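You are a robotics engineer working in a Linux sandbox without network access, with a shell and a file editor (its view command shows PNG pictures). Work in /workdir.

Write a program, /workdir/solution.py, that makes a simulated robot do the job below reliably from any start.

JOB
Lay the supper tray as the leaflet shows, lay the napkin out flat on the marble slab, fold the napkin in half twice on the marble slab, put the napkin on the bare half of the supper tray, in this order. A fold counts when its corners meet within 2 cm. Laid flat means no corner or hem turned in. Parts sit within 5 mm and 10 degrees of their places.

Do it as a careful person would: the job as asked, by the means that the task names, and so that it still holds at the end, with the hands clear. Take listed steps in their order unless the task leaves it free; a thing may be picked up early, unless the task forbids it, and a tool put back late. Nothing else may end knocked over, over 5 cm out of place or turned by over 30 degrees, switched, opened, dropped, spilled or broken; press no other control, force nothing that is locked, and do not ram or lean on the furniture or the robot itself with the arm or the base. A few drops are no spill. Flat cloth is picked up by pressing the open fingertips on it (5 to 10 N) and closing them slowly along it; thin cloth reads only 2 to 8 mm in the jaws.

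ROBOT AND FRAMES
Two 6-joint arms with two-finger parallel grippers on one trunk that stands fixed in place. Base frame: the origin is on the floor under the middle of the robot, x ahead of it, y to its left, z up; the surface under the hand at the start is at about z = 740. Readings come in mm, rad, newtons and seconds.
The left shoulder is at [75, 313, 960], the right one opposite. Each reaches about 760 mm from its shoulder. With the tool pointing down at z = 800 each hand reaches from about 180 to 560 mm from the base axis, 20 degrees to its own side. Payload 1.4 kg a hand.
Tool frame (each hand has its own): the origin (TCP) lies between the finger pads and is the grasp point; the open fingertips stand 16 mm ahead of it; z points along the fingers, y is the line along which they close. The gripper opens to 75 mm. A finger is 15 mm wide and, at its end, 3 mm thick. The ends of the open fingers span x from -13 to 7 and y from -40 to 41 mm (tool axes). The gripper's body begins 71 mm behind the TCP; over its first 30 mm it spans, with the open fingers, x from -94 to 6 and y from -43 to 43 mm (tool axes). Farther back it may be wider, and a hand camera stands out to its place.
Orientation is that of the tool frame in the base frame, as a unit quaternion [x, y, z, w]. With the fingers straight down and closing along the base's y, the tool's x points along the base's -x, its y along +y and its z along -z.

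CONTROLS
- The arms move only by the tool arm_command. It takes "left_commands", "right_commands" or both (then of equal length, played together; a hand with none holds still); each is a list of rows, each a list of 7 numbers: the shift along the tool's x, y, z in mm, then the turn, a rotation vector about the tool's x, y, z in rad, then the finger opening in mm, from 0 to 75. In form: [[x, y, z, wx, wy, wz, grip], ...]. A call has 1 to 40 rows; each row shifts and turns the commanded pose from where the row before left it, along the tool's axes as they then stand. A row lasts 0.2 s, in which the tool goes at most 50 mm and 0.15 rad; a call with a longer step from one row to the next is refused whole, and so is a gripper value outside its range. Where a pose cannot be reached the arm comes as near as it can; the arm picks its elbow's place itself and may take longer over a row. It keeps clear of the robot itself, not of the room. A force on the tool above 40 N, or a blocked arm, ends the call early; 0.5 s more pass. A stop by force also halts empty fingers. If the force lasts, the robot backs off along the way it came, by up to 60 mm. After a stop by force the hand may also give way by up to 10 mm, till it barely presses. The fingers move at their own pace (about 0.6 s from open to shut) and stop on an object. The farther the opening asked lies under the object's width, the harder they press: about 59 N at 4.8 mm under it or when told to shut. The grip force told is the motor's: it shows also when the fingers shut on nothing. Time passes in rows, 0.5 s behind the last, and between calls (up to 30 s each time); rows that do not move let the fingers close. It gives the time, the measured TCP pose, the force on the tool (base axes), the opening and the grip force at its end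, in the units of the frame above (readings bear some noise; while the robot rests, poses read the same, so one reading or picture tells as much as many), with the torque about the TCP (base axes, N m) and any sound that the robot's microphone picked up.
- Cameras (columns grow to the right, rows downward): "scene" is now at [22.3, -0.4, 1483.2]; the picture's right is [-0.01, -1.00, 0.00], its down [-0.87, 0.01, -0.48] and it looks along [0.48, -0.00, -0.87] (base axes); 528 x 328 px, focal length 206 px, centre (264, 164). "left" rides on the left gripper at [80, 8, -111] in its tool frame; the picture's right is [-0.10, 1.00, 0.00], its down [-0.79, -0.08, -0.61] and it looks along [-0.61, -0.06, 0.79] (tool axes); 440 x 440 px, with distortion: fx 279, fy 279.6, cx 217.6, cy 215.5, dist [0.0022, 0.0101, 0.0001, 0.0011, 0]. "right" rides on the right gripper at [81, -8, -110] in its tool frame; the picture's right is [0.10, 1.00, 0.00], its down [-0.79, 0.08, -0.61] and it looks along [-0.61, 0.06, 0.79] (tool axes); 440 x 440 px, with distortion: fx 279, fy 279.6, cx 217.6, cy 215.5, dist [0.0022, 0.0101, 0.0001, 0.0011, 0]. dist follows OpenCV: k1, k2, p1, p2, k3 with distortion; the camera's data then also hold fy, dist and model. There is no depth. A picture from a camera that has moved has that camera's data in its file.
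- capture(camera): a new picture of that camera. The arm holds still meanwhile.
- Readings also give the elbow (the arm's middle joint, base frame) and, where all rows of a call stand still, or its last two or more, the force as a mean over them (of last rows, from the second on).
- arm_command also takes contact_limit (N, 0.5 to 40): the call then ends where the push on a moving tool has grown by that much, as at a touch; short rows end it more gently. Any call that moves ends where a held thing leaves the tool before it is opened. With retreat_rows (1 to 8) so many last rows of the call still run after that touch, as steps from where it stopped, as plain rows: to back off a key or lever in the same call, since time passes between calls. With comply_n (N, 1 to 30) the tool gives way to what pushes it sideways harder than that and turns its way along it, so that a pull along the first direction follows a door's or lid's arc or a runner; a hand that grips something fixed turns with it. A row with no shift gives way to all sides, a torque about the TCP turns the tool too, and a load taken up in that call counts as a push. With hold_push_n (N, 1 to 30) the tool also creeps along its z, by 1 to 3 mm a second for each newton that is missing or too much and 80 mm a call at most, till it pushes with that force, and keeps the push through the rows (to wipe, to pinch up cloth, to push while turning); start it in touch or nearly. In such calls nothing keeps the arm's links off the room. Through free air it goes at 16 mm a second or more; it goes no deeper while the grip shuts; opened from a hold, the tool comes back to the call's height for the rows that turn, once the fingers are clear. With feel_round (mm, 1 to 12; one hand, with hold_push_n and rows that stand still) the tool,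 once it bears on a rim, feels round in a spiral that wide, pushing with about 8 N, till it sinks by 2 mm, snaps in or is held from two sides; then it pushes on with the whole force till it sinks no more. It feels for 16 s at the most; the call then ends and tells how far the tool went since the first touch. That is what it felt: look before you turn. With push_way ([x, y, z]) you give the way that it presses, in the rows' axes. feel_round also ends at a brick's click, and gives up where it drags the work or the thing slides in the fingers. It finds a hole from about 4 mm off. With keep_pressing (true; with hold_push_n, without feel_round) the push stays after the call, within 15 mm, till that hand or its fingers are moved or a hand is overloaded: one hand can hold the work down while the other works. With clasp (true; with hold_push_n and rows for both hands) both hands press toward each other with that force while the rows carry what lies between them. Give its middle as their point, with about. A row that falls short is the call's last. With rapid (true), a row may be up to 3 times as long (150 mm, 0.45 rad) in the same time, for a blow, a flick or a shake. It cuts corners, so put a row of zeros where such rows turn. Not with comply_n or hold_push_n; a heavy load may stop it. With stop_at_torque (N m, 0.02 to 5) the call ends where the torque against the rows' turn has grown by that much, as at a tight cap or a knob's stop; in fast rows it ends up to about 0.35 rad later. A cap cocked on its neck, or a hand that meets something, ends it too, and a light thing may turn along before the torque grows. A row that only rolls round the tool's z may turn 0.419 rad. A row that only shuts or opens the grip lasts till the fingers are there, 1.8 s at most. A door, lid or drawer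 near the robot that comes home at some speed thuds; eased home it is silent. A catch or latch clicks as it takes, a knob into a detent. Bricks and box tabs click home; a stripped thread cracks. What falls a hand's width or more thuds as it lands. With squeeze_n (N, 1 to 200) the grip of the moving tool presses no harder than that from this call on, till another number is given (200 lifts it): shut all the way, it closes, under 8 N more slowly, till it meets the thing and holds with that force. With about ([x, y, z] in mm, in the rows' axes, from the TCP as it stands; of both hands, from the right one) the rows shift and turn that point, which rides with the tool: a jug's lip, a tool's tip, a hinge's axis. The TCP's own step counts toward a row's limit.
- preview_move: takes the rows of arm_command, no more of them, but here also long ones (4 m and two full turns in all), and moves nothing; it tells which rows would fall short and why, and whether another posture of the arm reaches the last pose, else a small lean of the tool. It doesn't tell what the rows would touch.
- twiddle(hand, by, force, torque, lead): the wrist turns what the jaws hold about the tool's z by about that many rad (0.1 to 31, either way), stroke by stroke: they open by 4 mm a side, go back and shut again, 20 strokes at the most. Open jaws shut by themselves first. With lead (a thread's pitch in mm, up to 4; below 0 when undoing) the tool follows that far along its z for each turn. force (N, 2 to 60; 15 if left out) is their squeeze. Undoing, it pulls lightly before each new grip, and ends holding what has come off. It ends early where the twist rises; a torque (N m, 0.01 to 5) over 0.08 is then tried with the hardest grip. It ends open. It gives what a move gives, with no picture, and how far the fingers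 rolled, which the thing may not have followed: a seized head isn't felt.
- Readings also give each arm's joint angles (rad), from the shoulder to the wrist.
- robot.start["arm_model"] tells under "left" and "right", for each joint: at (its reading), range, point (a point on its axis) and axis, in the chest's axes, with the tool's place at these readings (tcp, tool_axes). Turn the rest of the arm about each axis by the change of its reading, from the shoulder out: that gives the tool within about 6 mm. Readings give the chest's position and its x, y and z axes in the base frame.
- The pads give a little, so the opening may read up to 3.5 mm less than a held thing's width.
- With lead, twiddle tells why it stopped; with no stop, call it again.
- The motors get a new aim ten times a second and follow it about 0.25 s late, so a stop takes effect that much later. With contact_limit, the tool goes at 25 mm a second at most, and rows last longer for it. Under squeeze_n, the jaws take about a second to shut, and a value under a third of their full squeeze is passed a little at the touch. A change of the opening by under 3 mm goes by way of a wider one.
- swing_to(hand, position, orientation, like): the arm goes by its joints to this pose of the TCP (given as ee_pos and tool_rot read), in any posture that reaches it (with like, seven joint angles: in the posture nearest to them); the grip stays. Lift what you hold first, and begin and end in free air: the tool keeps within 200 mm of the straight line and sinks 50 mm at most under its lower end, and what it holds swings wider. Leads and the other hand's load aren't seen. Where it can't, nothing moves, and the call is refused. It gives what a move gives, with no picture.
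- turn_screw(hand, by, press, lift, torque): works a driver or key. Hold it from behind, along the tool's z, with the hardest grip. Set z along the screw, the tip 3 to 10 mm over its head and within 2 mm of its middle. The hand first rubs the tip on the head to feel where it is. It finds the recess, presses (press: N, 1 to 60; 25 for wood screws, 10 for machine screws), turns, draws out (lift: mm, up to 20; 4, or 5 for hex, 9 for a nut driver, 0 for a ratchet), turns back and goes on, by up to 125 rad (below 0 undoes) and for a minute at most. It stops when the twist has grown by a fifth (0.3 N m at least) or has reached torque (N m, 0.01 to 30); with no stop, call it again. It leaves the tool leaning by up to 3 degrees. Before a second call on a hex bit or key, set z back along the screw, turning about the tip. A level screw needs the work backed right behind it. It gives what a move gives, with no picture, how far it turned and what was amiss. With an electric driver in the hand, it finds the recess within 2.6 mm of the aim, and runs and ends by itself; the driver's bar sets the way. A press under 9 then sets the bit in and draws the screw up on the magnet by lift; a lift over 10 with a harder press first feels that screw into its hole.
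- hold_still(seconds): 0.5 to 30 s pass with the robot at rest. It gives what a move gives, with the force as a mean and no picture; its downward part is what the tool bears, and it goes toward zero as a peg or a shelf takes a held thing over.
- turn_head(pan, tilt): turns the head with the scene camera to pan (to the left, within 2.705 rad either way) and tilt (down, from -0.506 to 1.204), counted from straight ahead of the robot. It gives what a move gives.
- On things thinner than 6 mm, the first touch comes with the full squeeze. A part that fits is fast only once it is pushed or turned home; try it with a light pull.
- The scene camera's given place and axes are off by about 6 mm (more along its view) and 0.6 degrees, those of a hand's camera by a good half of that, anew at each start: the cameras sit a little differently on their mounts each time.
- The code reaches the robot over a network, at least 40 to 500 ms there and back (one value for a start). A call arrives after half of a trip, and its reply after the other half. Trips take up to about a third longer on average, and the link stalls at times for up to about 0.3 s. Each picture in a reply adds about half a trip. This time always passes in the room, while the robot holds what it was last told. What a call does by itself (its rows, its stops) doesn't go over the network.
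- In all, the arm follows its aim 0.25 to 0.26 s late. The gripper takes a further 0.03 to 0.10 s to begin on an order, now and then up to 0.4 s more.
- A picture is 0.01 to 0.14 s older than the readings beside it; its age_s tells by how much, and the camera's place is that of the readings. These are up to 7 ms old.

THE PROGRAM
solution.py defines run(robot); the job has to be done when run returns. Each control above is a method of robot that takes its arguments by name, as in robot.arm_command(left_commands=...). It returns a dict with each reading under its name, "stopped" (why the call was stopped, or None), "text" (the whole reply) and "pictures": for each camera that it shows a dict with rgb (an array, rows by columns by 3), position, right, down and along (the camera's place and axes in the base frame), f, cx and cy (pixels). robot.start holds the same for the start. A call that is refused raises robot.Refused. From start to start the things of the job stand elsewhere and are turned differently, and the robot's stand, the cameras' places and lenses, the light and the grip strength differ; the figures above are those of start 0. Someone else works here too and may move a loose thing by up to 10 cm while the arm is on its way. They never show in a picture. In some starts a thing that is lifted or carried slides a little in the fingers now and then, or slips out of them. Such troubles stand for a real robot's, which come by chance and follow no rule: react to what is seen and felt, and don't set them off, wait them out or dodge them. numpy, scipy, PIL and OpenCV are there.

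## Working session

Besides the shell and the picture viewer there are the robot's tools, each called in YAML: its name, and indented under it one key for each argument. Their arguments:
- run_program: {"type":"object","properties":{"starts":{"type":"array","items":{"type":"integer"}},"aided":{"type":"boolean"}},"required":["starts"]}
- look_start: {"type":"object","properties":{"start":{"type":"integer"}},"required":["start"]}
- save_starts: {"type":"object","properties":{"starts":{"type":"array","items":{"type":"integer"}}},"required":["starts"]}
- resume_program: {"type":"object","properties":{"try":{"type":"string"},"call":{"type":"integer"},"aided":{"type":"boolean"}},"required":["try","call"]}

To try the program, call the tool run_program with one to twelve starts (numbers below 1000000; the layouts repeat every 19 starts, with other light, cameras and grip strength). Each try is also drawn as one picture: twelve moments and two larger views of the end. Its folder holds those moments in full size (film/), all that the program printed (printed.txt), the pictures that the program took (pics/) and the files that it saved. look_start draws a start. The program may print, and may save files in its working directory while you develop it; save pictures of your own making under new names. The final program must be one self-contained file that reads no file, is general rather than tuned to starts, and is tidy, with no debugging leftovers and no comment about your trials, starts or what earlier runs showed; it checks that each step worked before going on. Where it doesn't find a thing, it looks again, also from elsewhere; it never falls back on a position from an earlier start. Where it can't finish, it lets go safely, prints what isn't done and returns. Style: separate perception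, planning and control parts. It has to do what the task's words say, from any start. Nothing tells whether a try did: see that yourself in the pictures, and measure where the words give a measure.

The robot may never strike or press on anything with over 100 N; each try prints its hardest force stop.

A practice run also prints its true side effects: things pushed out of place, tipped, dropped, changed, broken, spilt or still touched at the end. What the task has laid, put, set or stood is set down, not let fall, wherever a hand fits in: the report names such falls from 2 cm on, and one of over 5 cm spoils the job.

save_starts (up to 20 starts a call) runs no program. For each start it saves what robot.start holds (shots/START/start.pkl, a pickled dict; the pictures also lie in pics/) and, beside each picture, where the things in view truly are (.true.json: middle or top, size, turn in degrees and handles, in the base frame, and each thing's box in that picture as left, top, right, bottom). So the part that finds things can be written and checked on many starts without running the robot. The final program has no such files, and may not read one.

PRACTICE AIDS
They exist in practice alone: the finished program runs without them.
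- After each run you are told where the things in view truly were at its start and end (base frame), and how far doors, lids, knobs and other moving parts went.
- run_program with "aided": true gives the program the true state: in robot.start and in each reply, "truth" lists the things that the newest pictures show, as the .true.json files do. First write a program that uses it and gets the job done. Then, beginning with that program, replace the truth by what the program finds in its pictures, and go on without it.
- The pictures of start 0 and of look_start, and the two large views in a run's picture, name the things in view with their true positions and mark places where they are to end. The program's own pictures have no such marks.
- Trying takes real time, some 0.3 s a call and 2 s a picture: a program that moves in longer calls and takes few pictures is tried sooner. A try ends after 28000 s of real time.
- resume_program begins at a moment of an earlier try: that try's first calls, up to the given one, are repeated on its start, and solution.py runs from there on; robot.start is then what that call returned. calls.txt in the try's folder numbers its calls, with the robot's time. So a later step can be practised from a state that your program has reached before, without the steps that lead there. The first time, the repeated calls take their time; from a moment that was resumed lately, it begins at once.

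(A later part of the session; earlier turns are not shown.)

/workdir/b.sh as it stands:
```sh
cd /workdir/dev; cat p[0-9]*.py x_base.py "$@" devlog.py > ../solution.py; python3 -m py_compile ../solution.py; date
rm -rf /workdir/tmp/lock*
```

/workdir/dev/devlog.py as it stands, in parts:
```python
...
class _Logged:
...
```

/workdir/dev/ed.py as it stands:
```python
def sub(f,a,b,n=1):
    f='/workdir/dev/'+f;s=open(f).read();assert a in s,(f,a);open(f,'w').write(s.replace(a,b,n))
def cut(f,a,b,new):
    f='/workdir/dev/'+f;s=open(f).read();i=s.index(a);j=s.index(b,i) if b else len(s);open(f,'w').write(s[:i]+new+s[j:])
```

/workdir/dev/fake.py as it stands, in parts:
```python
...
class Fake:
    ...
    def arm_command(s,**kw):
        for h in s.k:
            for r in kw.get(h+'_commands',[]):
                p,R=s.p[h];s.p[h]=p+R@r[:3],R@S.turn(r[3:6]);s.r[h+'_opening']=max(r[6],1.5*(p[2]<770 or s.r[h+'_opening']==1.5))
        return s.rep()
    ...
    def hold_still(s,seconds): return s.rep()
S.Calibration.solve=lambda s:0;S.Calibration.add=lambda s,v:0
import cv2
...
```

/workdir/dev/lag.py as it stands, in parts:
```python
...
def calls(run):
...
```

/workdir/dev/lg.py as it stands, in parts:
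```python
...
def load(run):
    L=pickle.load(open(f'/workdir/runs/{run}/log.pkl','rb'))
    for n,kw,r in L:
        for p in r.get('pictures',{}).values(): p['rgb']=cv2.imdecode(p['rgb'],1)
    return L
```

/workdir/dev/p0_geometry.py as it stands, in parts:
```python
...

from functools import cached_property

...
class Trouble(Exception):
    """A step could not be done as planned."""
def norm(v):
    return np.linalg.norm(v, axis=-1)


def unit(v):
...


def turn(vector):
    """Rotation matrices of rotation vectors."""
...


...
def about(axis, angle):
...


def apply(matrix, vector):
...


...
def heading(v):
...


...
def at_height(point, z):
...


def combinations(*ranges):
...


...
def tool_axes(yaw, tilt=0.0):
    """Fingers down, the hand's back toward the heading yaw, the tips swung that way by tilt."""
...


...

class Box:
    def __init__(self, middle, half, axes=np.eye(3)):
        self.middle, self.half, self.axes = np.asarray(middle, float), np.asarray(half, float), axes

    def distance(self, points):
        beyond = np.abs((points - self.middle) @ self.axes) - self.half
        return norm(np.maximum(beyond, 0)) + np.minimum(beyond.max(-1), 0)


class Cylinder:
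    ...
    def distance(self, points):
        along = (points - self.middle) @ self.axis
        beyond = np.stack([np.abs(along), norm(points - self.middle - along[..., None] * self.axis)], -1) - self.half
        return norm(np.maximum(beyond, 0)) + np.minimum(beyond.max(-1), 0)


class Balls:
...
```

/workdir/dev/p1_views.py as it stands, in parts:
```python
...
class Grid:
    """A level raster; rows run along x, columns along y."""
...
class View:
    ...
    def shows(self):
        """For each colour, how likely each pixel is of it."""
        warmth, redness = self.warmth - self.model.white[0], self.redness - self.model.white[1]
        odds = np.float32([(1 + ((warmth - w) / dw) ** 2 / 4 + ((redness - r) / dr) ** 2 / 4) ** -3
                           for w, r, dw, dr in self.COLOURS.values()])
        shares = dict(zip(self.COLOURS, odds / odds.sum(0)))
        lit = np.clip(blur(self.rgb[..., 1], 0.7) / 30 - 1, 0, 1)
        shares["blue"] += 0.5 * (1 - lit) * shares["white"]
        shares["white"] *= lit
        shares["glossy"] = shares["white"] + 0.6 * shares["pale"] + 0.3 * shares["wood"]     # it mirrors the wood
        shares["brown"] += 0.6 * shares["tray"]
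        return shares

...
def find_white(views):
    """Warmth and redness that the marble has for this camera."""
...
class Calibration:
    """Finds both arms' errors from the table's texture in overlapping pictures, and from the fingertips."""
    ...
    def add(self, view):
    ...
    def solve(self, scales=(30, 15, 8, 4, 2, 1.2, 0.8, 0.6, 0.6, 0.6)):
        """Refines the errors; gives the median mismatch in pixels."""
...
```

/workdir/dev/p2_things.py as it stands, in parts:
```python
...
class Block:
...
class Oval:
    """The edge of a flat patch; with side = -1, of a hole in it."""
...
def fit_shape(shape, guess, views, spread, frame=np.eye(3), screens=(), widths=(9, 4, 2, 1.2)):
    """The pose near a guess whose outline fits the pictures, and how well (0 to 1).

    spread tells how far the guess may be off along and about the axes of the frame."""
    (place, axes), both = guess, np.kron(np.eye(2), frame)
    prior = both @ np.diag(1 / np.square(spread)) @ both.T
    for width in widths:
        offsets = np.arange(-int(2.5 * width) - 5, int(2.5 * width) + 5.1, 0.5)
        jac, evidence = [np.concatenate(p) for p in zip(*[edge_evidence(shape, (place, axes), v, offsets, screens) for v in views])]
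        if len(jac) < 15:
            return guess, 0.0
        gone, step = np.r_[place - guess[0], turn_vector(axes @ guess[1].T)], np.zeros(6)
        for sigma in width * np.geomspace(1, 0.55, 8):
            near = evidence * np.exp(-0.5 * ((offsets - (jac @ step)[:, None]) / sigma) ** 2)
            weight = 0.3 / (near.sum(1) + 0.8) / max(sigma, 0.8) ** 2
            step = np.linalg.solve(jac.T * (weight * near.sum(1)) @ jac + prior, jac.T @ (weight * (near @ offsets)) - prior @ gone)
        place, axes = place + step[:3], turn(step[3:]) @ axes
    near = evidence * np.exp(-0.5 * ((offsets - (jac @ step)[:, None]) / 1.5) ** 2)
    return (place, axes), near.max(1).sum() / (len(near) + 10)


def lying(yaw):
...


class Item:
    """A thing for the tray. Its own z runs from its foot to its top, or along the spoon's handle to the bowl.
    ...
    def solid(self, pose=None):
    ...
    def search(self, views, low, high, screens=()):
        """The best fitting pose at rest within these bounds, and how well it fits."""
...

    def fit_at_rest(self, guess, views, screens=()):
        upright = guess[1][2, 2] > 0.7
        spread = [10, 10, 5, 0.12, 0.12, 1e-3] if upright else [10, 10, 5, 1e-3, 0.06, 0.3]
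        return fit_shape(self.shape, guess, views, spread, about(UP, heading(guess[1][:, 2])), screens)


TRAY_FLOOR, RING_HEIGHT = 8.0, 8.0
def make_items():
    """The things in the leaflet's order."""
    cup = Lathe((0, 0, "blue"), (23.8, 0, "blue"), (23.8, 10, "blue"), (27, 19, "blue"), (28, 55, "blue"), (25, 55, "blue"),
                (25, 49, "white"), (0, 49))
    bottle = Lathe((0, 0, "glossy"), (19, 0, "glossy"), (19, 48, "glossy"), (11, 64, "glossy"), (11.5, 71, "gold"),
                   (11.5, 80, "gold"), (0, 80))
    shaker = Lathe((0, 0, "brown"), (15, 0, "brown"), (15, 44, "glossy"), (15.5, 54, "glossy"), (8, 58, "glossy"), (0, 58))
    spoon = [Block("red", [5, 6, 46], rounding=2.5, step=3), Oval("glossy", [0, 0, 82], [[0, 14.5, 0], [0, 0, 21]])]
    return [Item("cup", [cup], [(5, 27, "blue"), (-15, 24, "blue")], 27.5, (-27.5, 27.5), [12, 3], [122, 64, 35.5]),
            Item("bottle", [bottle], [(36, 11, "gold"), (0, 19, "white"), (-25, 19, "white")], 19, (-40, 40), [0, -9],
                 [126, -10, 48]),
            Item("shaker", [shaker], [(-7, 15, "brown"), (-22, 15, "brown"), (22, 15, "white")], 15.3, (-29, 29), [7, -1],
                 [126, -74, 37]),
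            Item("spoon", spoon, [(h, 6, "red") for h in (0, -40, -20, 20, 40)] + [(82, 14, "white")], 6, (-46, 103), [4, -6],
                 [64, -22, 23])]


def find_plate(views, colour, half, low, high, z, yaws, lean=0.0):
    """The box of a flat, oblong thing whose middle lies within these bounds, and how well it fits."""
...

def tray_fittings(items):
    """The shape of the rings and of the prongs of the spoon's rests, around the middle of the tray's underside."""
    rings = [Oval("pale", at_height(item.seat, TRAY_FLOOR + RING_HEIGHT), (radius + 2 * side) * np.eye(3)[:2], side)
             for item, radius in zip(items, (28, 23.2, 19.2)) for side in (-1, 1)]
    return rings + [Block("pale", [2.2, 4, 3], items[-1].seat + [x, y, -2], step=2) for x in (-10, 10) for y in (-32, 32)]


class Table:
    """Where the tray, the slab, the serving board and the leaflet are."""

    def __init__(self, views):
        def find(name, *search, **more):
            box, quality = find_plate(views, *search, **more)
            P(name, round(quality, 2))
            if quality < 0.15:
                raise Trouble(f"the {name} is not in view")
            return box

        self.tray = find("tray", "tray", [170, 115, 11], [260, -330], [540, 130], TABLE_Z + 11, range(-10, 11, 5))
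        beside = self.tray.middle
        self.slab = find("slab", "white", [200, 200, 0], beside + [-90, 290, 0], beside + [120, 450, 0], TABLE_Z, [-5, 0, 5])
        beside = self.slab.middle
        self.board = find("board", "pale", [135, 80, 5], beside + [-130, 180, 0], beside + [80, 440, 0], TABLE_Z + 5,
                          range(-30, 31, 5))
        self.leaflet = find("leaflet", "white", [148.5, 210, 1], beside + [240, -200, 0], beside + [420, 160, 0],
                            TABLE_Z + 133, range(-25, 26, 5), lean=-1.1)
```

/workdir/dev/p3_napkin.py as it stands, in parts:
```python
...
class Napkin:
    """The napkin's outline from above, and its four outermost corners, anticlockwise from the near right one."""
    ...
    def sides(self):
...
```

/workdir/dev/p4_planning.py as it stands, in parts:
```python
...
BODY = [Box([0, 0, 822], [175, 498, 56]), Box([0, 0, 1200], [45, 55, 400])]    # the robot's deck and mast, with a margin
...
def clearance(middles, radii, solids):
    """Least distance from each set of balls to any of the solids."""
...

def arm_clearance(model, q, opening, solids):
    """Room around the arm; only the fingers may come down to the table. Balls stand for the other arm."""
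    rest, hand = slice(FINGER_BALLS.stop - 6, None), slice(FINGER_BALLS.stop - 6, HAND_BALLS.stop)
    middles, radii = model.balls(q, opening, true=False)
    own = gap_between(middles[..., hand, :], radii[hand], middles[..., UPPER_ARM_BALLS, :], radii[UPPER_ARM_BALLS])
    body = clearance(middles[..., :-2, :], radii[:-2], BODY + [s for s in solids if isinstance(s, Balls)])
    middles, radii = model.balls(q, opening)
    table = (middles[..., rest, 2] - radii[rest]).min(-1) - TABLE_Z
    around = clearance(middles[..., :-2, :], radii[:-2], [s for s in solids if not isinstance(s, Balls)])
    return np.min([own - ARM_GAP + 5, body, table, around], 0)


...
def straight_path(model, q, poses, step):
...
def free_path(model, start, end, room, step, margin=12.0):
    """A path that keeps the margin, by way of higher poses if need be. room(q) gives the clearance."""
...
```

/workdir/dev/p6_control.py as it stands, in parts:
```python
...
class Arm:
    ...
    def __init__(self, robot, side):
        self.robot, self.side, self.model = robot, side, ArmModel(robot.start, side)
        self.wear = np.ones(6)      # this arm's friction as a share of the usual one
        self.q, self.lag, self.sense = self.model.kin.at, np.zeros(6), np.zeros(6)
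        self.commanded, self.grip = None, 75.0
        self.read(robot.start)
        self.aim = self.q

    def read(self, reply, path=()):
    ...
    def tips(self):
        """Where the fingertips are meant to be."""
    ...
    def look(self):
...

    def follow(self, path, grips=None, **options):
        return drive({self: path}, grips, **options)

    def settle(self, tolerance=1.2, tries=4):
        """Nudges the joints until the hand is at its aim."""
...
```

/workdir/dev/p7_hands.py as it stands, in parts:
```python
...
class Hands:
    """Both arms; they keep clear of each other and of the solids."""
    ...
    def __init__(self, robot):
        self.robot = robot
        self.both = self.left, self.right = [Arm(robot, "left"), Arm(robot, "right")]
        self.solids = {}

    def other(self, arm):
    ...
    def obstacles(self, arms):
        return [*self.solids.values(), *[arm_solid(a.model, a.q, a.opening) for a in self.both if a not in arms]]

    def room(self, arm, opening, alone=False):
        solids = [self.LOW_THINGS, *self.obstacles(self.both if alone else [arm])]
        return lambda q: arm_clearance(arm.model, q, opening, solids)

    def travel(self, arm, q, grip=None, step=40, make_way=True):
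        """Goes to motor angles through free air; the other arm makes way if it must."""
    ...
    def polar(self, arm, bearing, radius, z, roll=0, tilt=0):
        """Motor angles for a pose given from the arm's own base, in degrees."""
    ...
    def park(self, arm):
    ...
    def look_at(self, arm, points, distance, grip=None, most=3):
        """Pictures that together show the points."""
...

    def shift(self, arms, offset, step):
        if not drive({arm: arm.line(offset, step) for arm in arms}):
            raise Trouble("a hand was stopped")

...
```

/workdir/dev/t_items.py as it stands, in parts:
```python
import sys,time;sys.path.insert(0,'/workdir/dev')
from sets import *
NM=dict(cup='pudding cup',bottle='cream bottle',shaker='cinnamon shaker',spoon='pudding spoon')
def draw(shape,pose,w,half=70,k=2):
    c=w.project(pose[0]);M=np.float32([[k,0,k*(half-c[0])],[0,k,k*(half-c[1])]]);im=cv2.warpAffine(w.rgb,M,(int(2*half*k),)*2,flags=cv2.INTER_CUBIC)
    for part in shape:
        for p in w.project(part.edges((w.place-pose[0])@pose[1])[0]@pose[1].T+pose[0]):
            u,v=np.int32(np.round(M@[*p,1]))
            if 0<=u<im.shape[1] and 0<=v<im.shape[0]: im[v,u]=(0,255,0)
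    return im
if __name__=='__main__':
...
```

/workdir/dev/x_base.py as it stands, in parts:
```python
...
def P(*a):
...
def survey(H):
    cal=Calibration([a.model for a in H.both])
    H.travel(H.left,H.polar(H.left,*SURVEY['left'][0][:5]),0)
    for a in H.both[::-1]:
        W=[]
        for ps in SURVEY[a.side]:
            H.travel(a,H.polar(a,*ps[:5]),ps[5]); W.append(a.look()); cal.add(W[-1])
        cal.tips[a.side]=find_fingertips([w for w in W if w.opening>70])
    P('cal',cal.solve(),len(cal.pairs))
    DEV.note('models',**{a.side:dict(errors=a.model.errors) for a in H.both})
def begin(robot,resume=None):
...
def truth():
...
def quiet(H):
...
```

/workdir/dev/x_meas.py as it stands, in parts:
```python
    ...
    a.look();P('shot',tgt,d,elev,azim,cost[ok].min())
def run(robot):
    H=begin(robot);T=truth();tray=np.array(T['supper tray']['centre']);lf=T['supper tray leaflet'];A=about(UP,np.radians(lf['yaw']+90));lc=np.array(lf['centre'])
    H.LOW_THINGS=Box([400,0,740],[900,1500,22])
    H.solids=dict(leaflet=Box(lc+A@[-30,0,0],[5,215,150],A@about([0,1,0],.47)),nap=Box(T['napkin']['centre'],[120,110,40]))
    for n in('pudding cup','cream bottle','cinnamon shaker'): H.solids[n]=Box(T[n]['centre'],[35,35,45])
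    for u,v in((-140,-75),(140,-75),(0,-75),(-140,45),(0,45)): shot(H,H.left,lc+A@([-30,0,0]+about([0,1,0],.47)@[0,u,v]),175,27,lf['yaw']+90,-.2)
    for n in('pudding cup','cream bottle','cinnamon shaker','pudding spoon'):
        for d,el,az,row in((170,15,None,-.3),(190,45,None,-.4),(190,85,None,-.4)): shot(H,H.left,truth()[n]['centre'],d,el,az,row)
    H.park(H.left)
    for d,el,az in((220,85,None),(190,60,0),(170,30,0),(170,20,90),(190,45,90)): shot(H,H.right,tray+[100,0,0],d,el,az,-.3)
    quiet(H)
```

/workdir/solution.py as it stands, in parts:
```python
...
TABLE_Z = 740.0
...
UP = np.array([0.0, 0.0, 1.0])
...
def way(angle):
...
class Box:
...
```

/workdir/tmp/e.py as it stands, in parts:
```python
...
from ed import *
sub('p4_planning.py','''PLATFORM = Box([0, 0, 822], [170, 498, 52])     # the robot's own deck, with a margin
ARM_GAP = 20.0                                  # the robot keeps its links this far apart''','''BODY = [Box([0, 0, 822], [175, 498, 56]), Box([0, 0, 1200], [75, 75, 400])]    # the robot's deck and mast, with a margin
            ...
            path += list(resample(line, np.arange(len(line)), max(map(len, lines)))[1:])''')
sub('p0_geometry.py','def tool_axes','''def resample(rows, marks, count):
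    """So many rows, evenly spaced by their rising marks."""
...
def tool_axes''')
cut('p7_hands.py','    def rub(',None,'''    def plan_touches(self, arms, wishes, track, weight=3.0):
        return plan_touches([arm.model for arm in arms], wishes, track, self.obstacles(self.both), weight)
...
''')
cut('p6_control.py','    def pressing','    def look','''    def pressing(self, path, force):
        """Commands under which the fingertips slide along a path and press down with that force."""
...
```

View /workdir/tmp/a.png

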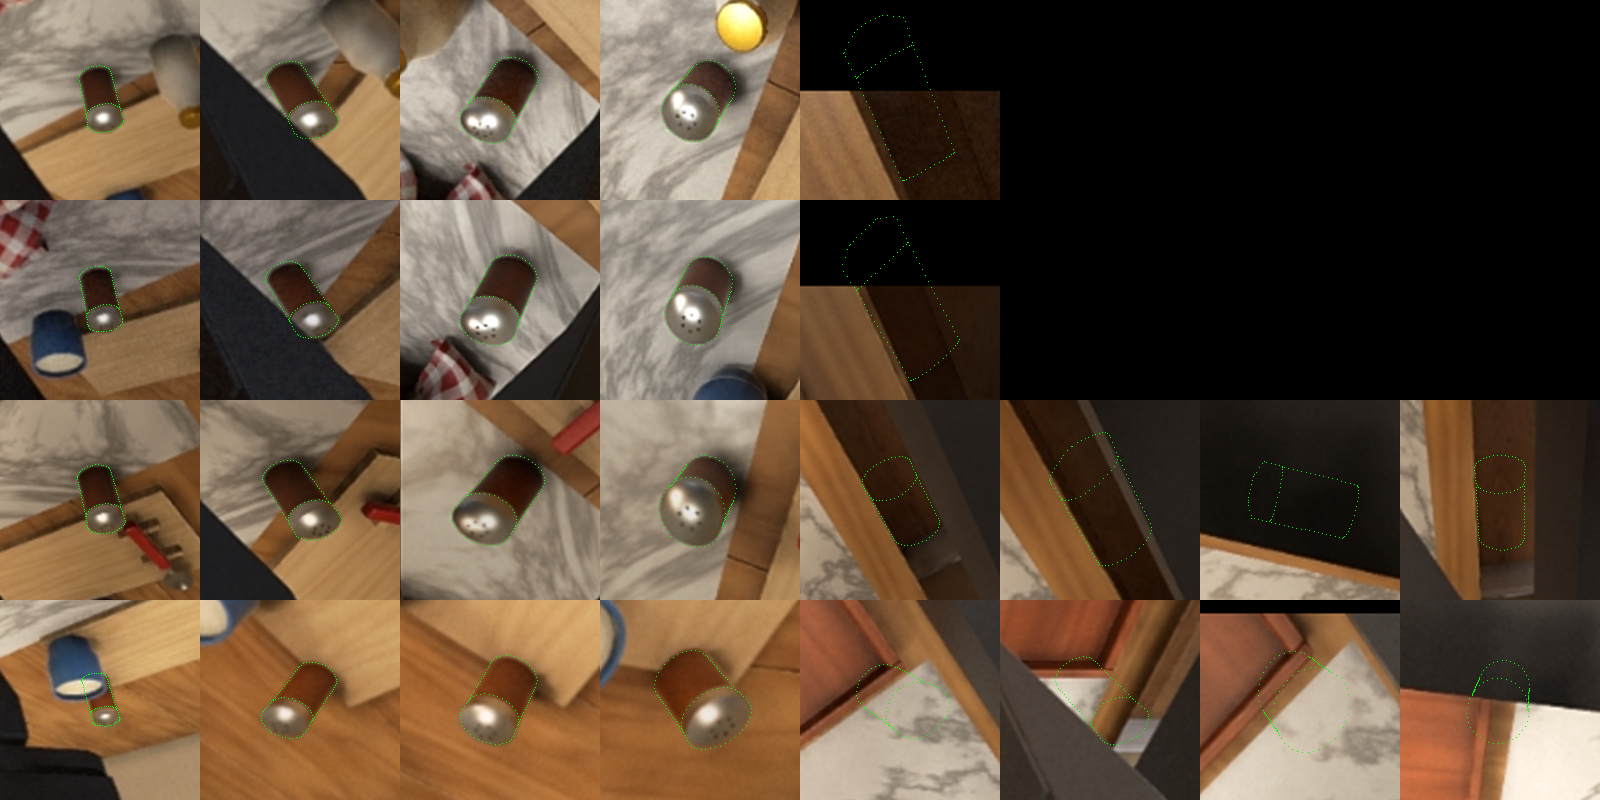

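```bash
cd /workdir && python3 - <<'E'
import sys;sys.path.insert(0,'dev')
from ed import *
f='p2_things.py'
sub('p1_views.py','0.6 * shares["tray"]','0.8 * shares["tray"]')
sub(f,'(len(near) + 10)','(len(near) + 40)')
sub(f,'''(23.8, 0, "blue"), (23.8, 10, "blue"), (27, 19, "blue"), (28, 55, "blue"), (25, 55, "blue"),
                (25, 49, "white")''','''(23.8, 0, "blue"), (23.8, 10, "blue"), (27, 19, "blue"), (27.5, 55, "blue"), (24.5, 55, "blue"),
                (24.5, 49, "white")''')
sub(f,'(19, 0, "glossy"), (19, 48, "glossy"), (11, 64, "glossy"), (11.5, 71, "gold"),\n                   (11.5, 80,','(18.7, 0, "glossy"), (18.7, 48, "glossy"), (10.8, 64, "glossy"), (11.2, 71, "gold"),\n                   (11.2, 80,')
sub(f,"            P(name, round(quality, 2))\n","")
cut(f,'def tray_fittings','class Table:','''class Tray:
    """The tray's pose is that of the middle of its underside."""

    def __init__(self, box, items):
        self.pose = at_height(box.middle, TABLE_Z), box.axes
        self.holders = {item: [Oval("pale", at_height(item.seat, TRAY_FLOOR + RING_HEIGHT), (radius + 2 * side) * np.eye(3)[:2], side)
                               for side in (-1, 1)] for item, radius in zip(items, (28, 23.2, 19.2))}
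        prongs = [Block("pale", [2.2, 4, 3], items[-1].seat + [x, y, -2], step=2) for x in (-10, 10) for y in (-32, 32)]
        self.shape = self.holders[items[-1]] = sum(self.holders.values(), prongs)

    def point(self, own):
        return self.pose[0] + self.pose[1] @ own

    def seat(self, item, pose=None):
        place, axes = pose or self.pose
        return place + axes @ item.seat, axes if item.stands else axes @ lying(np.pi / 2)

    def box(self, own=(0, 0, 11), half=(170, 115, 11)):
        return Box(self.point(own), half, self.pose[1])

    def solids(self):
        rims = [self.box([166 * side, 0, 11], [4, 115, 11]) for side in (-1, 1)]
        rims += [self.box([0, 111 * side, 11], [170, 4, 11]) for side in (-1, 1)]
        rests = [self.box([64, y, 12], [12, 4, 12]) for y in (10, -54)]
        return rims + rests + [self.box([0, 0, 0], [170, 115, 5]), self.box([37, 0, 8], [3, 110, 8]),
                               self.box([125, 0, 8], [28, 95, 6])]


''')
E
cat > dev/p5_a_itemplan.py <<'E'


# ======================================================================================
# Planning: hands on the items
# ======================================================================================

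HOVER = 70.0


def ways_to_hold(item):
    """Poses of the tool in the item's axes, but for a spin about its z, and a cost for each."""
    rank, slant, depth = combinations(range(len(item.grips)), np.radians(np.arange(-150, 151, 7.5)), [0, 7, 12])
    axes = tool_axes(0 * slant, slant)
    places = np.outer(np.take(item.grips, rank), UP) - apply(axes, np.c_[depth / 3 - 3, 0 * depth, depth])
    return (places, axes), 0.05 * rank + (depth / 15) ** 3


def hold_options(model, item, pose, holds, opening, solids):
    """For each hold on the item at this pose: the cost of its best spin, and the motor angles from hovering down."""
    angles = np.arange(0, 360, 7.5) if item.stands else np.add.outer([0, 180], [-10, -5, 0, 5, 10]).ravel()
    spins = pose[1] @ about(UP, np.radians(angles))
    places, axes = pose[0] + apply(spins, holds[0][:, None]), spins @ holds[1][:, None]
    slope = axes[..., 2, 1]
    rise = unit(UP - slope[..., None] * axes[..., 1])
    stops, good = model.solve(places + np.multiply.outer([HOVER, 25, 0], rise), axes)
    good = good.all(0) & (np.abs(slope) < 0.72) & (axes[..., 2, 2] < -0.4)
    costs = np.full(good.shape, np.inf)
    if good.any():
        q = stops[:, good]
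        room = arm_clearance(model, q, opening, [Box([400, 0, TABLE_Z - 53], [900, 1500, 50]), *solids]).min(0)
        strain = np.maximum(0.3 - np.minimum(q - model.kin.low, model.kin.high - q), 0).sum(-1).max(0)
        costs[good] = (np.where(room > 2.5, np.maximum(12 - room, 0) / 12, np.inf) + strain + 0.05 * q[-1, :, 5] ** 2
                       + 1.5 * np.maximum(0.9 - q[-1, :, 2], 0) + 2 * np.abs(slope[good]) + 1 + axes[good][:, 2, 2])
    best = np.arange(len(costs)), costs.argmin(1)
    return costs[best], np.moveaxis(stops, 0, 2)[best]


def plan_transfer(models, item, goal, resting_places, solids):
    """The first leg of the cheapest way to the goal, on which the item may be set down and taken anew.

    Gives the arm's number, the opening, the motor angles for taking the item, and the pose to set it down in."""
    holds, hold_costs = ways_to_hold(item)
    openings = np.minimum(2 * item.radius + np.array([22, 10]), 75)
    standing = [(spot - item.ends[0] * UP, np.eye(3)) for spot in resting_places if item.stands]
    lying_down = [(spot + (item.radius if item.stands else 5) * UP, lying(yaw))
                  for spot in resting_places[:3] for yaw in np.arange(8) * np.pi / 4]
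    poses, costs = [], []
    for more, enough in (([item.pose, goal], 2.2), (standing, 6), (lying_down, np.inf)):
        poses += more
        costs += [[[hold_options(model, item, pose, holds, opening, solids)[0] + extra for opening, extra in zip(openings, (0, 0.5))]
                   for model in models] for pose in more]
        least = np.min(costs, 2)
        legs = least[:, None] + least + hold_costs + 1
        lengths, following = dijkstra(legs.min((2, 3)), indices=1, return_predecessors=True)
        if lengths[0] < enough:
            arm, hold = np.unravel_index(legs[0, following[0]].argmin(), legs.shape[2:])
            opening = openings[np.argmin(costs[0][arm], 0)[hold]]
            return arm, opening, hold_options(models[arm], item, item.pose, holds, opening, solids)[1][hold], poses[following[0]]
    raise Trouble(f"the {item.name} can't be taken where it is")


def plan_setting_down(model, item, held, target, solids):
    """Motor angles from hovering down, for an item whose pose in the tool's axes is held; it may lean a little."""
    leans = np.radians([0, -3, 3, -7, 7])
    axes = held[1].T @ about([0, 1, 0], leans)
    costs, stops = hold_options(model, item, target, (-axes @ held[0], axes), 2 * item.radius + 8, solids)
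    if np.isinf(costs).all():
        raise Trouble(f"the {item.name} can't be set down as it is held")
    return stops[(costs + 15 * np.abs(leans)).argmin()]


def plan_close_view(model, now, point, earlier, screens, room):
    """Motor angles for a close, slanting look at a point, from another side than the earlier views."""
    yaw, tilt, aside, far = combinations(np.radians(np.arange(0, 360, 15.0)), np.radians(np.arange(-30, 46, 10.0)),
                                         [-0.5, -0.25, 0, 0.25, 0.5], [215, 250, 300])
    offset, mount = model.mount()
    axes = about(way(yaw), aside) @ tool_axes(yaw, tilt)
    rays = axes @ mount @ unit([0, -0.35, 1])
    q, good = model.solve(point - far[:, None] * rays - axes @ offset, axes)
    q, rays = q[good], rays[good]
    cost = np.abs(np.arcsin(-rays[:, 2]) - 1) + far[good] / 300 + 0.1 * np.abs(q - now).max(1)
    cost += sum(2 * np.maximum(0.7 - norm(rays - unit(point - view.place)), 0) for view in earlier)
    cost += 0.5 * (clearance(point - rays[:, None] * np.arange(40, 140, 20)[:, None], 15, screens) < 0)
    q = q[np.argsort(cost)[:400]]
    return q[room(q) > 14]
E
cat > dev/p8_items.py <<'E'


# ======================================================================================
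# The job: the tray
# ======================================================================================

def compose(outer, inner):
    return outer[0] + outer[1] @ inner[0], outer[1] @ inner[1]


def inverse(pose):
    return -pose[0] @ pose[1], pose[1].T


class TrayWork:
    """Puts the items in their places on the tray."""

    SURE = 0.22     # an outline that fits this well is the thing

    def __init__(self, hands, table, views):
        self.hands, self.table, self.items = hands, table, make_items()
        self.tray = Tray(table.tray, self.items)
        self.bounds = [130, table.tray.middle[1] - 130], [table.slab.middle[0] + 280, table.slab.middle[1] + 570]
        for item in self.items:
            pose, quality = item.search(views, *self.bounds)
            item.pose = pose if quality > self.SURE else None
        outline = Napkin(views, table.slab.middle, self.tray.box()).hull
        self.napkin = Box((outline.min(0) + outline.max(0)) / 2, np.ptp(outline, axis=0) / 2 + [-10, -10, 60])
        self.note_solids()

    def others(self, item=None):
        return [other.solid() for other in self.items if other is not item and other.pose]

    def note_solids(self, but=None):
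        board = self.table.board
        self.hands.solids = [*self.others(but), *self.tray.solids(), self.napkin, self.table.leaflet,
                             Box(board.middle - 3 * UP, board.half, board.axes)]

    def level(self, point):
        """The height of what bears things at that point."""
        decks = [(self.table.board, 10.0), (self.tray.box(), TRAY_FLOOR)]
        return TABLE_Z + sum(height for box, height in decks if box.distance(at_height(point, TABLE_Z + 5)) < 0)

    def resting_places(self, item):
        """Flat, free spots on which the item can be set down for a new grip."""
        slab, board = self.table.slab, self.table.board
        spots = [self.tray.point([-45, 20, 0]), board.middle + board.axes @ [40, 0, 0], item.pose[0],
                 *(slab.middle + [[-80, 130, 0], [60, 135, 0], [130, 0, 0], [60, -150, 0]]), self.tray.point([-80, 60, 0])]
        spots = [at_height(spot, self.level(spot)) for spot in spots]
        around = [self.napkin, self.table.leaflet, *self.others(item), *self.tray.solids()[:6]]
        rim = (item.ends[1] if item.stands else 60) * way(np.arange(8) * np.pi / 4)
        return [spot for spot in spots if clearance(spot[None] + 20 * UP, norm(rim[0]), around) > 10
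                and all(self.level(point) == spot[2] for point in spot + rim)]

    def find_tray(self):
        hands = self.hands
        for _ in range(2):
            views = hands.look_closely(self.tray.point([105, 0, 16]), [])
            pose, quality = fit_shape(self.tray.shape, self.tray.pose, views, [8, 8, 1, 1e-4, 1e-4, 0.03], screens=self.others())
            P("tray", round(quality, 2), pose[0] - self.tray.pose[0])
            if quality > self.SURE:
                self.tray.pose = pose
                return self.note_solids()
            views = hands.look_over(self.tray.pose[0] - 230, self.tray.pose[0] + 230)
            box = find_plate(views, "tray", [170, 115, 11], self.tray.pose[0] - 130, self.tray.pose[0] + 130, TABLE_Z + 11,
                             range(-30, 31, 5))[0]
            self.tray = Tray(box, self.items)
        raise Trouble("the tray's rings are not in view")

    def find(self, item):
        """Looks closely where the item was; failing that around there, and then everywhere."""
        for reach in (0, 150, 2000):
            if reach:
                was = item.pose[0][:2] if item.pose else self.table.board.middle[:2]
                low, high = np.maximum(was - reach, self.bounds[0]), np.minimum(was + reach, self.bounds[1])
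                pose, quality = item.search(self.hands.look_over(low, high), low, high, self.others(item))
                item.pose = pose if quality > 0.7 * self.SURE else item.pose
            if item.pose:
                self.note_solids()
                views = self.hands.look_closely(item.solid().middle, self.others(item))
                pose, quality = item.search(views, item.pose[0] - 130, item.pose[0] + 130, self.others(item))
                P("found", item.name, round(quality, 2), pose and ie(item, pose))
                if quality > self.SURE:
                    item.pose = pose
                    return views
        raise Trouble(f"the {item.name} is not in view")

    def is_seated(self, item, views):
        seat = self.see_seat(item, views, self.tray.pose, item.pose)
        miss = item.pose[0] - seat[0]
        P("seated?", item.name, miss)
        return norm(miss[:2]) < 3.8 and miss[2] < 4 and item.pose[1][:, 2] @ seat[1][:, 2] > np.cos(0.1)

    def see_seat(self, item, views, tray, pose, height_spread=1.5):
        self.seen_tray, quality = fit_shape(self.tray.holders[item], tray, views, [4, 4, height_spread, 1e-4, 1e-4, 1e-4],
                                            screens=[item.solid(pose), *self.others(item)], widths=(5, 2.5, 1.2))
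        self.seat_quality = quality
        return self.tray.seat(item, self.seen_tray)

    def take(self, arm, item, opening, stops):
        """Gives the item's pose in the tool's axes."""
        hands = self.hands
        self.note_solids()
        hands.travel(arm, stops[0], opening)
        pose, quality = item.fit_at_rest(item.pose, [arm.look()], self.others(item), 1.5)
        P("hover", round(quality, 2), ie(item, pose))
        if quality < 0.6 * self.SURE or norm(pose[0] - item.pose[0]) > 8:
            raise Trouble(f"the {item.name} has been moved")
        place, axes = arm.model.pose(stops[-1])
        hands.move_straight(arm, (place + at_height(pose[0] - item.pose[0], 0), axes), 9)
        arm.settle(1.5, 3)
        arm.set_grip(np.r_[np.arange(opening - 4, 2 * item.radius - 4, -4), 0, 0])
        view = arm.look()
        item.pose, quality = item.fit_at_rest(pose, [view], self.others(item), 1.0)
        held = compose(inverse(view.tool), item.pose)
        P("shut", arm.opening, round(quality, 2), ie(item, item.pose), held[0], held[1][:, 2])
        if not self.holds(arm, item):
            raise Trouble(f"the fingers missed the {item.name}")
        self.note_solids(but=item)
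        arm.load = Balls(held[0] + np.outer(np.linspace(*item.ends, 6), held[1][:, 2]), max(item.radius, 12))
        hands.move_straight(arm, arm.model.pose(stops[0]), 10)
        return self.see_held(arm, item, held)[0]

    @staticmethod
    def holds(arm, item):
        return arm.holds() and -6 < arm.opening - 2 * item.radius < 4

    def see_held(self, arm, item, held):
        """Renews the pose in the tool's axes, for the item may have slid."""
        view = arm.look()
        frame = about(UP, heading(view.tool[1][:, 1]) - np.pi / 2)
        pose, quality = fit_shape(item.shape, compose(view.tool, held), [view], [1.5, 1, 5, 0.02, 0.15, 0.02], frame,
                                  widths=(14, 7, 3, 1.2))
        held = compose(inverse(view.tool), pose)
        P("held", arm.opening, round(quality, 2), ie(item, pose), held[0], held[1][:, 2] * 57.3)
        item.pose = pose
        if not self.holds(arm, item):
            raise Trouble(f"the {item.name} slipped")
        return held, view

    def set_down(self, arm, item, held, target, seating):
        """Lowers the item on to the target; for its seat, by sight of the holder."""
        hands = self.hands
        stops = plan_setting_down(arm.model, item, held, target, hands.solids)
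        hands.travel(arm, stops[0], step=28)
        self.seen_tray, on_rim = self.tray.pose, False

        def go(height, step):
            (place, axes), axis = arm.model.pose(stops[-1]), arm.model.pose(stops[-1])[1] @ held[1][:, 2]
            for share in (1, 0):
                turned = turn(share * np.cross(axis, target[1][:, 2])) @ axes
                pose = target[0] + height * UP - turned @ held[0], turned
                if arm.model.solve(*pose)[1] and arm_clearance(arm.model, arm.model.solve(*pose)[0], arm.opening, []) > 0:
                    break
            hands.move_straight(arm, pose, step)

        for height in (30, 12) if seating else (12,):
            held, view = self.see_held(arm, item, held)
            if seating:
                target = self.see_seat(item, [view], self.seen_tray, item.pose)
                P("seat", round(self.seat_quality, 2), se(item, target))
            go(height, 6)
        for attempt in range(6):
            arm.settle(0.8 if seating else 3)
            held, view = self.see_held(arm, item, held)
            if seating:
                target = self.see_seat(item, [view], self.seen_tray, item.pose, 0.2 if on_rim else 1.5)
                P("seat", round(self.seat_quality, 2), se(item, target), arm.miss())
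                if norm((item.pose[0] - target[0])[:2]) > 1.2 and attempt % 3 < 2:
                    go(12, 3)
                    continue
            go(-1.5, 3)
            P("down", arm.miss(), se(item, target))
            if arm.miss()[2] > 4:
                arm.settle(3, 1)
                P("down2", arm.miss(), se(item, target))
            if arm.miss()[2] < 5.5 or not seating:
                break
            on_rim = True
            self.seen_tray = self.seen_tray[0] + (arm.miss()[2] - 1.5 - (RING_HEIGHT if item.stands else 6)) * UP, self.seen_tray[1]
            go(12, 3)
        item.pose = compose(arm.pose(), held)
        self.release(arm)

    def release(self, arm):
        arm.load = None
        arm.set_grip(np.minimum(arm.opening + np.array([4, 8, 12, 12]), 75))
        closing = arm.axes()[:, 1]
        self.hands.shift([arm], HOVER * unit(UP - closing[2] * closing), 10)
        self.note_solids()

    def move(self, item):
        hands, goal = self.hands, self.tray.seat(item)
        self.note_solids(but=item)
        number, opening, stops, target = plan_transfer([arm.model for arm in hands.both], item, goal,
                                                       self.resting_places(item), hands.solids)
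        arm = hands.both[number]
        P("PLAN", item.name, arm.side, opening, target is goal, target[0], target[1][:, 2], arm.model.pose(stops[-1])[1][2])
        self.note_solids()
        hands.park(hands.other(arm))
        try:
            self.set_down(arm, item, self.take(arm, item, opening, stops), target, target is goal)
        except Trouble as trouble:
            P("TROUBLE", trouble, arm.stopped)
            if arm.grip == 0 or arm.tips()[2] < TABLE_Z + 60:
                self.release(arm)

    def lay(self, item):
        for _ in range(8):
            views = self.find(item)
            if norm(item.pose[0] - self.tray.seat(item)[0]) < 12 and self.is_seated(item, views):
                return
            self.move(item)
        raise Trouble(f"the {item.name} is not in its place")
E
python3 - <<'E'
import sys;sys.path.insert(0,'/workdir/dev')
from ed import *
f='p2_things.py'
sub(f,'def fit_at_rest(self, guess, views, screens=()):','def fit_at_rest(self, guess, views, screens=(), height_spread=5.0):')
sub(f,'spread = [10, 10, 5, 0.12, 0.12, 1e-3] if upright else [10, 10, 5, 1e-3, 0.06, 0.3]','spread = [10, 10, height_spread] + ([0.12, 0.12, 1e-3] if upright else [1e-3, 0.06, 0.3])')
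f='p7_hands.py'
sub(f,'self.solids = {}','self.solids = []')
sub(f,'*self.solids.values()','*self.solids')
sub(f,'''        return lambda q: arm_clearance(arm.model, q, opening, solids)
''','''        return lambda q: arm_clearance(arm.model, q, opening, solids, arm.load)
''')
sub(f,'''    def shift(self, arms''','''    def nearer_first(self, point):
        return sorted(self.both, key=lambda arm: norm((point - arm.model.kin.base)[:2]))

    def look_over(self, low, high):
        """Pictures of the table within these bounds, each part by the nearer arm."""
        points, views = Grid(low, high, 50).points().reshape(-1, 3), []
        for arm, side in zip(self.both, (points[:, 1] >= 0, points[:, 1] < 0)):
            if side.any():
                self.park(self.other(arm))
                views += self.look_at(arm, points[side], 380, 0, 7)
        return views

    def look_closely(self, point, screens):
        """Two pictures of a point from different sides."""
        views = []
        for arm in self.nearer_first(point):
            self.park(self.other(arm))
            while len(views) < 2:
                q = plan_close_view(arm.model, arm.aim, point, views, screens, self.room(arm, 75))
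                if not len(q):
                    break
                self.travel(arm, q[0], 75)
                views.append(arm.look())
            if views:
                return views
        raise Trouble("a place can't be looked at")

    @staticmethod
    def move_straight(arm, pose, step):
        if not arm.follow(straight_path(arm.model, arm.aim, [pose], step)):
            raise Trouble("a hand was stopped")

    def shift(self, arms''')
f='p4_planning.py'
sub(f,'def arm_clearance(model, q, opening, solids):','def arm_clearance(model, q, opening, solids, load=None):')
sub(f,'''    return np.min([own - ARM''','''    if load:
        place, axes = model.pose(q)
        carried = place[..., None, :] + load.middles @ np.swapaxes(axes, -1, -2)
        around = np.minimum(around, clearance(carried, load.radii, BODY + solids))
    return np.min([own - ARM''')
f='p6_control.py'
sub(f,'self.commanded, self.grip = None, 75.0','self.commanded, self.grip, self.load = None, 75.0, None')
sub(f,'''    def follow(self''','''    def set_grip(self, openings):
        """Moves the fingers through these openings while the arm stands still."""
        self.grip = float(openings[-1])
        self.read(self.robot.arm_command(**{f"{self.side}_commands": [[0.0] * 6 + [float(o)] for o in openings]}))
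        if self.stopped:
            self.commanded, self.aim = None, self.q

    def follow(self''')
f='x_base.py'
sub(f,'''    for a in H.both[::-1]:
        W=[]''','''    H.views=[]
    for a in H.both[::-1]:
        W=[]''')
sub(f,'''    P('cal',cal.solve(),len(cal.pairs))
''','''        a.model.white=find_white(W);H.views+=W
    P('cal',cal.solve(),len(cal.pairs));tb=Table(H.views)
    cal.decks=[tb.board,Box(tb.tray.middle-[0,0,7],[160,105,4],tb.tray.axes)];cal.solve((2,1.2,.8,.6,.6,.6));H.table=Table(H.views)
''')
open('/workdir/dev/x_base.py','a').write('''NM=dict(cup='pudding cup',bottle='cream bottle',shaker='cinnamon shaker',spoon='pudding spoon')
def tc(item):
    t=truth()[NM[item.name]];return np.array(t['centre'])+(0 if item.stands else 28.5*way(np.radians(t['yaw'])))
def ie(item,pose): return f"err {pose[0]-tc(item)} tilt {np.degrees(np.arccos(pose[1][2,2])):.0f}/{truth()[NM[item.name]]['tilt']}"
def ts(item):
    t=truth()['supper tray'];return (tc(item)-t['centre'])@about(UP,np.radians(t['yaw']+90))+[0,0,12]-item.seat
def se(item,target): return f"seen {item.pose[0]-target[0]} true {ts(item)}"
''')
open('/workdir/dev/x_items.py','w').write('''
def run(robot):
    H=begin(robot);W=TrayWork(H,H.table,H.views);W.find_tray()
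    for it in W.items:
        try: W.lay(it)
        except Trouble as e: P('TROUBLE FAILED',e)
    for it in W.items: P('END',it.name,ts(it),truth()[NM[it.name]]['tilt'],truth()[NM[it.name]]['yaw'])
    quiet(H)
''')
E
cat > dev/t_plan.py <<'E'
# offline: transfer plans from true poses
import sys,time,json;sys.path.insert(0,'/workdir/dev')
from t_items import *
def world(n):
    st=pickle.load(open(f'/workdir/shots/{n}/start.pkl','rb'));T={}
    for k in(n+19,n):
        for f in glob.glob(f'/workdir/shots/{k}/pics/*.true.json'): T.update({t['name']:t for t in json.load(open(f))['things']})
    H=S.Hands(types.SimpleNamespace(start=st));W=S.TrayWork.__new__(S.TrayWork);W.hands=H;W.items=S.make_items();t=np.array(T['supper tray']['centre']);b=T['serving board'];Z=lambda d:S.about(S.UP,np.radians(d))
    lf=T.get('supper tray leaflet',dict(centre=[822,192,873],yaw=-76) if n==9 else dict(centre=t+[350,300,121],yaw=-90))
    W.table=types.SimpleNamespace(slab=S.Box(t+[15,330,-12],[200,200,0]),board=S.Box(np.array(b['centre'])-[0,0,5],[135,80,5],Z(b['yaw']+90)),leaflet=S.Box(lf['centre']+Z(lf['yaw']+90)@[-28,0,0],[148,210,1],Z(lf['yaw']+90)@S.about([0,1,0],-1.1)))
    W.tray=S.Tray(S.Box(t,[1,1,1]),W.items);W.napkin=S.Box(t+[-30,305,-12],[110,95,60])
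    for it in W.items:
        d=T.get(NM[it.name],dict(centre=[171,486,780],tilt=0,yaw=0));c=np.array(d['centre'],float)
        it.pose=(c+28.5*S.way(np.radians(d['yaw'])),S.lying(np.radians(d['yaw']+180))) if not it.stands else (c,S.lying(np.radians(d['yaw']+{(9,'bottle'):90,(11,'shaker'):90,(15,'bottle'):90}.get((n,it.name),-90)))) if d['tilt']>45 else (c,np.eye(3))
    return W
def chain(W,it):
    o=it.name[:2]+':';goal=W.tray.seat(it);M=[a.model for a in W.hands.both]
    for _ in range(5):
        W.note_solids(it)
        try: k,op,st,tg=S.plan_transfer(M,it,goal,W.resting_places(it),W.hands.solids)
        except S.Trouble: o+='FAIL';break
        tool=M[k].pose(st[-1]);z=np.degrees(np.arcsin(tool[1][2]));o+=f"{'LR'[k]}({-z[0]:.0f},{z[1]:.0f}{',n' if op<min(2*it.radius+15,74) else ''})"
        try:
            s2=S.plan_setting_down(M[k],it,S.compose(S.inverse(tool),it.pose),tg,W.hands.solids);held=S.compose(S.inverse(tool),it.pose);a=W.hands.both[k]
            W.note_solids();S.free_path(M[k],W.hands.polar(a,20,280,975),st[0],W.hands.room(a,op,True),40);W.note_solids(it)
            a.load=S.Balls(held[0]+np.outer(np.linspace(*it.ends,6),held[1][:,2]),max(it.radius,12));S.free_path(M[k],st[0],s2[0],W.hands.room(a,2*it.radius,True),40)
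        except S.Trouble as e: o+=f'<{e}>'
        W.hands.both[k].load=None;it.pose=tg
        if tg is goal: break
        o+=f"[{tg[0][0]:.0f},{tg[0][1]:.0f}{'' if tg[1][2,2]>.7 else ',y%d'%np.degrees(S.heading(tg[1][:,2]))}]"
    it.pose=goal;return o
if __name__=='__main__':
  for n in map(int,sys.argv[1:]):
    W=world(n);t0=time.time();print(n,*[chain(W,it) for it in W.items],round(time.time()-t0),flush=True)
E
seq 0 18 | xargs -n 10 -P 2 env OMP_NUM_THREADS=1 python3 dev/t_plan.py
```

```text
10 cu:L(23,-0) bo:L(30,-0) sh:L(7,-0)[270,-40]R(-0,-0) sp:L(0,-0)[305,-80,y45]R(7,-0) 39
0 cu:L(30,-0) bo:L(37,-0) sh:L(7,-0)[270,-90]R(0,-0) sp:L(-7,-0)[305,-130,y45]R(7,-0) 42
1 cu:L(38,-0) bo:L(52,0) sh:L(8,-0)[320,-90]R(8,0) sp:L(15,-0)[355,-130,y-45]R(8,-0) 40
11 cu:L(38,0) bo:L(52,0) sh:L(15,0)[355,-130,y-45]R(-30,-0) sp:L(15,0)[355,-130,y-45]R(7,-0) 56
12 cu:L(22,-0) bo:L(30,-0) sh:L(-30,-0) sp:L(15,-10) 27
2 cu:L(22,0)[305,20,y-45]R(-38,0) bo:L(15,0) sh:L(23,0) sp:L(0,0)[305,20,y45]R(8,-0) 54
13 cu:L(23,0) bo:L(30,-0) sh:L(-0,-0)[270,-40]R(-0,-0) sp:L(-0,-0)[305,-80,y45]R(7,-0) 41
3 cu:L(30,-0) bo:L(30,0)[355,20,y-45]R(-38,-0) sh:L(45,0) sp:L(0,0)[355,20,y0]R(7,-0) 55
4 cu:L(15,-0) bo:L(22,-0) sh:L(53,-0) sp:L(0,-0)[305,-30,y-45]R(7,-0) 22
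14 cu:L(15,-0) bo:L(22,-0)[305,-30,y-45]R(-38,0) sh:L(52,-0) sp:L(0,-0)[305,-30,y-45]R(7,0) 52
5 cu:L(23,-0) bo:L(30,-0) sh:L(0,-0)[270,-40]R(0,-0) sp:L(-0,-0)[305,-80,y45]R(8,-0) 42
15 cu:L(23,-0) bo:L(7,-0)[305,-80,y-45]R(-38,-0) sh:L(0,-0)[270,-40]R(0,-0) sp:L(-0,-0)[305,-80,y45]R(8,-0) 73
6 cu:L(23,-0) bo:L(30,-0) sh:L(-0,-0)[270,-40]R(-0,-0) sp:L(-0,-0)[305,-80,y45]R(7,-0) 40
7 cu:L(15,-0) bo:L(23,-0) sh:L(53,-0) sp:L(0,-0)[305,-30,y-45]R(7,-0) 21
16 cu:L(-8,-0)[320,-90]R(15,-0) bo:L(52,-0) sh:L(8,-0)[320,-90]R(8,-0) sp:L(15,-0)[355,-130,y-45]R(7,-0) 56
8 cu:L(38,0) bo:L(-22,0)[305,-180]R(-0,-0) sh:L(7,0)[270,-140]R(0,-0) sp:L(22,-0)[305,-180,y-90]R(-8,-0) 53
17 cu:L(37,-0) bo:L(53,-0) sh:L(8,-0)[320,-90]R(8,-0) sp:L(15,-0)[355,-130,y-45]R(8,-0) 37
18 cu:L(22,-0) bo:L(30,-0) sh:L(7,-0)[270,-40]R(0,-0) sp:L(-0,-0)[305,-80,y45]R(8,-0) 40
9 cu:L(30,-0) bo:L(-26,30,n) sh:L(7,-0)[405,-30,y135]R(-30,-0) sp:L(8,-0)[405,-30,y0]R(15,-0) 64
```

```bash
cd /workdir && python3 - <<'E'
import sys;sys.path.insert(0,'/workdir/dev')
from ed import *
f='p5_a_itemplan.py'
cut(f,'    slope = axes[..., 2, 1]','def plan_transfer','''    costs, stops = np.full(axes.shape[:2], np.inf), np.zeros(axes.shape[:2] + (3, 6))
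    chosen = np.argwhere((np.abs(axes[..., 2, 1]) < 0.72) & (axes[..., 2, 2] < -0.5))
    places, axes = places[tuple(chosen.T)], axes[tuple(chosen.T)]
    rise = unit(UP - axes[:, 2, 1:2] * axes[..., 1])
    q, good = model.solve(places[:, None] + rise[:, None] * np.c_[[HOVER, 25, 0]], axes[:, None])
    q, axes, chosen = q[good.all(1)], axes[good.all(1)], tuple(chosen[good.all(1)].T)
    if len(q):
        near = [Box([400, 0, TABLE_Z - 53], [900, 1500, 50])]
        near += [solid for solid in solids if solid.distance(pose[0]) < (350 if solid.middle[2] > TABLE_Z + 90 else 190)]
        room = arm_clearance(model, q, opening, near).min(1)
        strain = np.maximum(0.3 - np.minimum(q - model.kin.low, model.kin.high - q), 0).sum(2).max(1)
        costs[chosen] = (np.where(room > 2.5, np.maximum(12 - room, 0) / 12, np.inf) + strain + 0.05 * q[:, -1, 5] ** 2
                         + 1.5 * np.maximum(0.9 - q[:, -1, 2], 0) + 2 * np.abs(axes[:, 2, 1]) + 1.5 * (1 + axes[:, 2, 2]))
        stops[chosen] = q
    best = np.arange(len(costs)), costs.argmin(1)
    return costs[best], stops[best]


''')
cut(f,'    poses, costs = [], []','    raise Trouble(f"the {item.name} can\'t be taken','''    poses, costs = [], []
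    for more, enough in (([item.pose, goal], 2.2), (standing, 6), (lying_down[:8], 6), (lying_down[8:], np.inf)):
        costs += [[[hold_options(model, item, pose, holds, opening, solids)[0] + 0.5 * narrow
                    for narrow, opening in enumerate(openings[:1] if poses else openings)] for model in models] for pose in more]
        poses += more
        least = np.array([np.min(cost, 1) for cost in costs])
        legs = least[:, None] + least + hold_costs + 1
        lengths, following = dijkstra(legs.min((2, 3)), indices=1, return_predecessors=True)
        if lengths[0] < enough:
            arm, hold = np.unravel_index(legs[0, following[0]].argmin(), legs.shape[2:])
            opening = openings[np.argmin(costs[0][arm], 0)[hold]]
            return arm, opening, hold_options(models[arm], item, item.pose, holds, opening, solids)[1][hold], poses[following[0]]
''')
sub('p0_geometry.py','    return np.linalg.norm(v, axis=-1)','    return np.sqrt(np.einsum("...i,...i", v, v))')
sub('p0_geometry.py','''        beyond = np.abs((points - self.middle) @ self.axes) - self.half
        return norm(np.maximum(beyond, 0)) + np.minimum(beyond.max(-1), 0)''','''        return signed_distance(np.abs((points - self.middle) @ self.axes) - self.half)''')
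sub('p0_geometry.py','''        beyond = np.stack([np.abs(along), norm(points - self.middle - along[..., None] * self.axis)], -1) - self.half
        return norm(np.maximum(beyond, 0)) + np.minimum(beyond.max(-1), 0)''','''        return signed_distance(np.stack([np.abs(along), norm(points - self.middle - along[..., None] * self.axis)], -1) - self.half)''')
sub('p0_geometry.py','class Box:','''def signed_distance(beyond):
    """The distance from a solid of points that lie so far beyond each pair of its faces."""
    return norm(np.maximum(beyond, 0)) + np.minimum(reduce(np.maximum, np.moveaxis(beyond, -1, 0)), 0)


class Box:''')
sub('p0_geometry.py','import cached_property','import cached_property, reduce')
E
echo 1 9 11 2 | xargs -n 2 -P 2 env OMP_NUM_THREADS=1 python3 dev/t_plan.py
cat > dev/fake2.py <<'E'
# dry run of the item control code with ideal perception
import sys,re
src=open('/workdir/dev/fake.py').read();exec(src[:src.index('S.Calibration.solve=')])
import types,os
sys.path.insert(0,'/workdir/dev');import t_plan;t_plan.S=S
os.chdir('/workdir/tmp');np.set_printoptions(precision=1,suppress=True)
S.fit_shape=lambda shape,guess,*a,**k:(guess,.6)
S.Item.search=lambda s,*a,**k:(s.pose,.6)
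S.TrayWork.holds=staticmethod(lambda a,i:True)
for n in sys.argv[1:]:
    open('out.txt','w');R=Fake(int(n));S.DEV=S._Logged(R);S.ie=S.se=lambda *a:'';W=t_plan.world(int(n));W.hands=S.Hands(S.DEV);W.find_tray()
    for it in W.items:
        try: W.lay(it)
        except S.Trouble as e: print(e)
    print(n,S.DEV.calls(),[l for l in open('out.txt') if 'TROUB' in l][:4])
E
sh b.sh x_items.py; echo 11 9 | xargs -n 1 -P 2 env OMP_NUM_THREADS=1 python3 dev/fake2.py 2>&1 | tail -30
```

```text
1 cu:L(38,-0) bo:L(15,-0)[355,-130]R(15,0) sh:L(8,-0)[320,-90]R(8,0) sp:L(15,-0)[355,-130,y-45]R(8,-0) 12
11 cu:L(38,0) bo:L(15,0)[355,-130]R(15,-0) sh:L(15,0)[355,-130,y-90]R(-38,-0) sp:L(15,0)[355,-130,y-45]R(7,-0) 14
9 cu:L(30,-0) bo:L(-26,30,n) sh:L(7,-0)[405,-30,y135]R(-30,-0) sp:L(8,-0)[405,-30,y0]R(15,-0) 11
2 cu:L(22,0)[305,20,y-45]R(-38,0) bo:L(15,0) sh:L(23,0) sp:L(0,0)[305,20,y45]R(8,-0) 10
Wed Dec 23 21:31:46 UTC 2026
9 236 []
11 263 []
```

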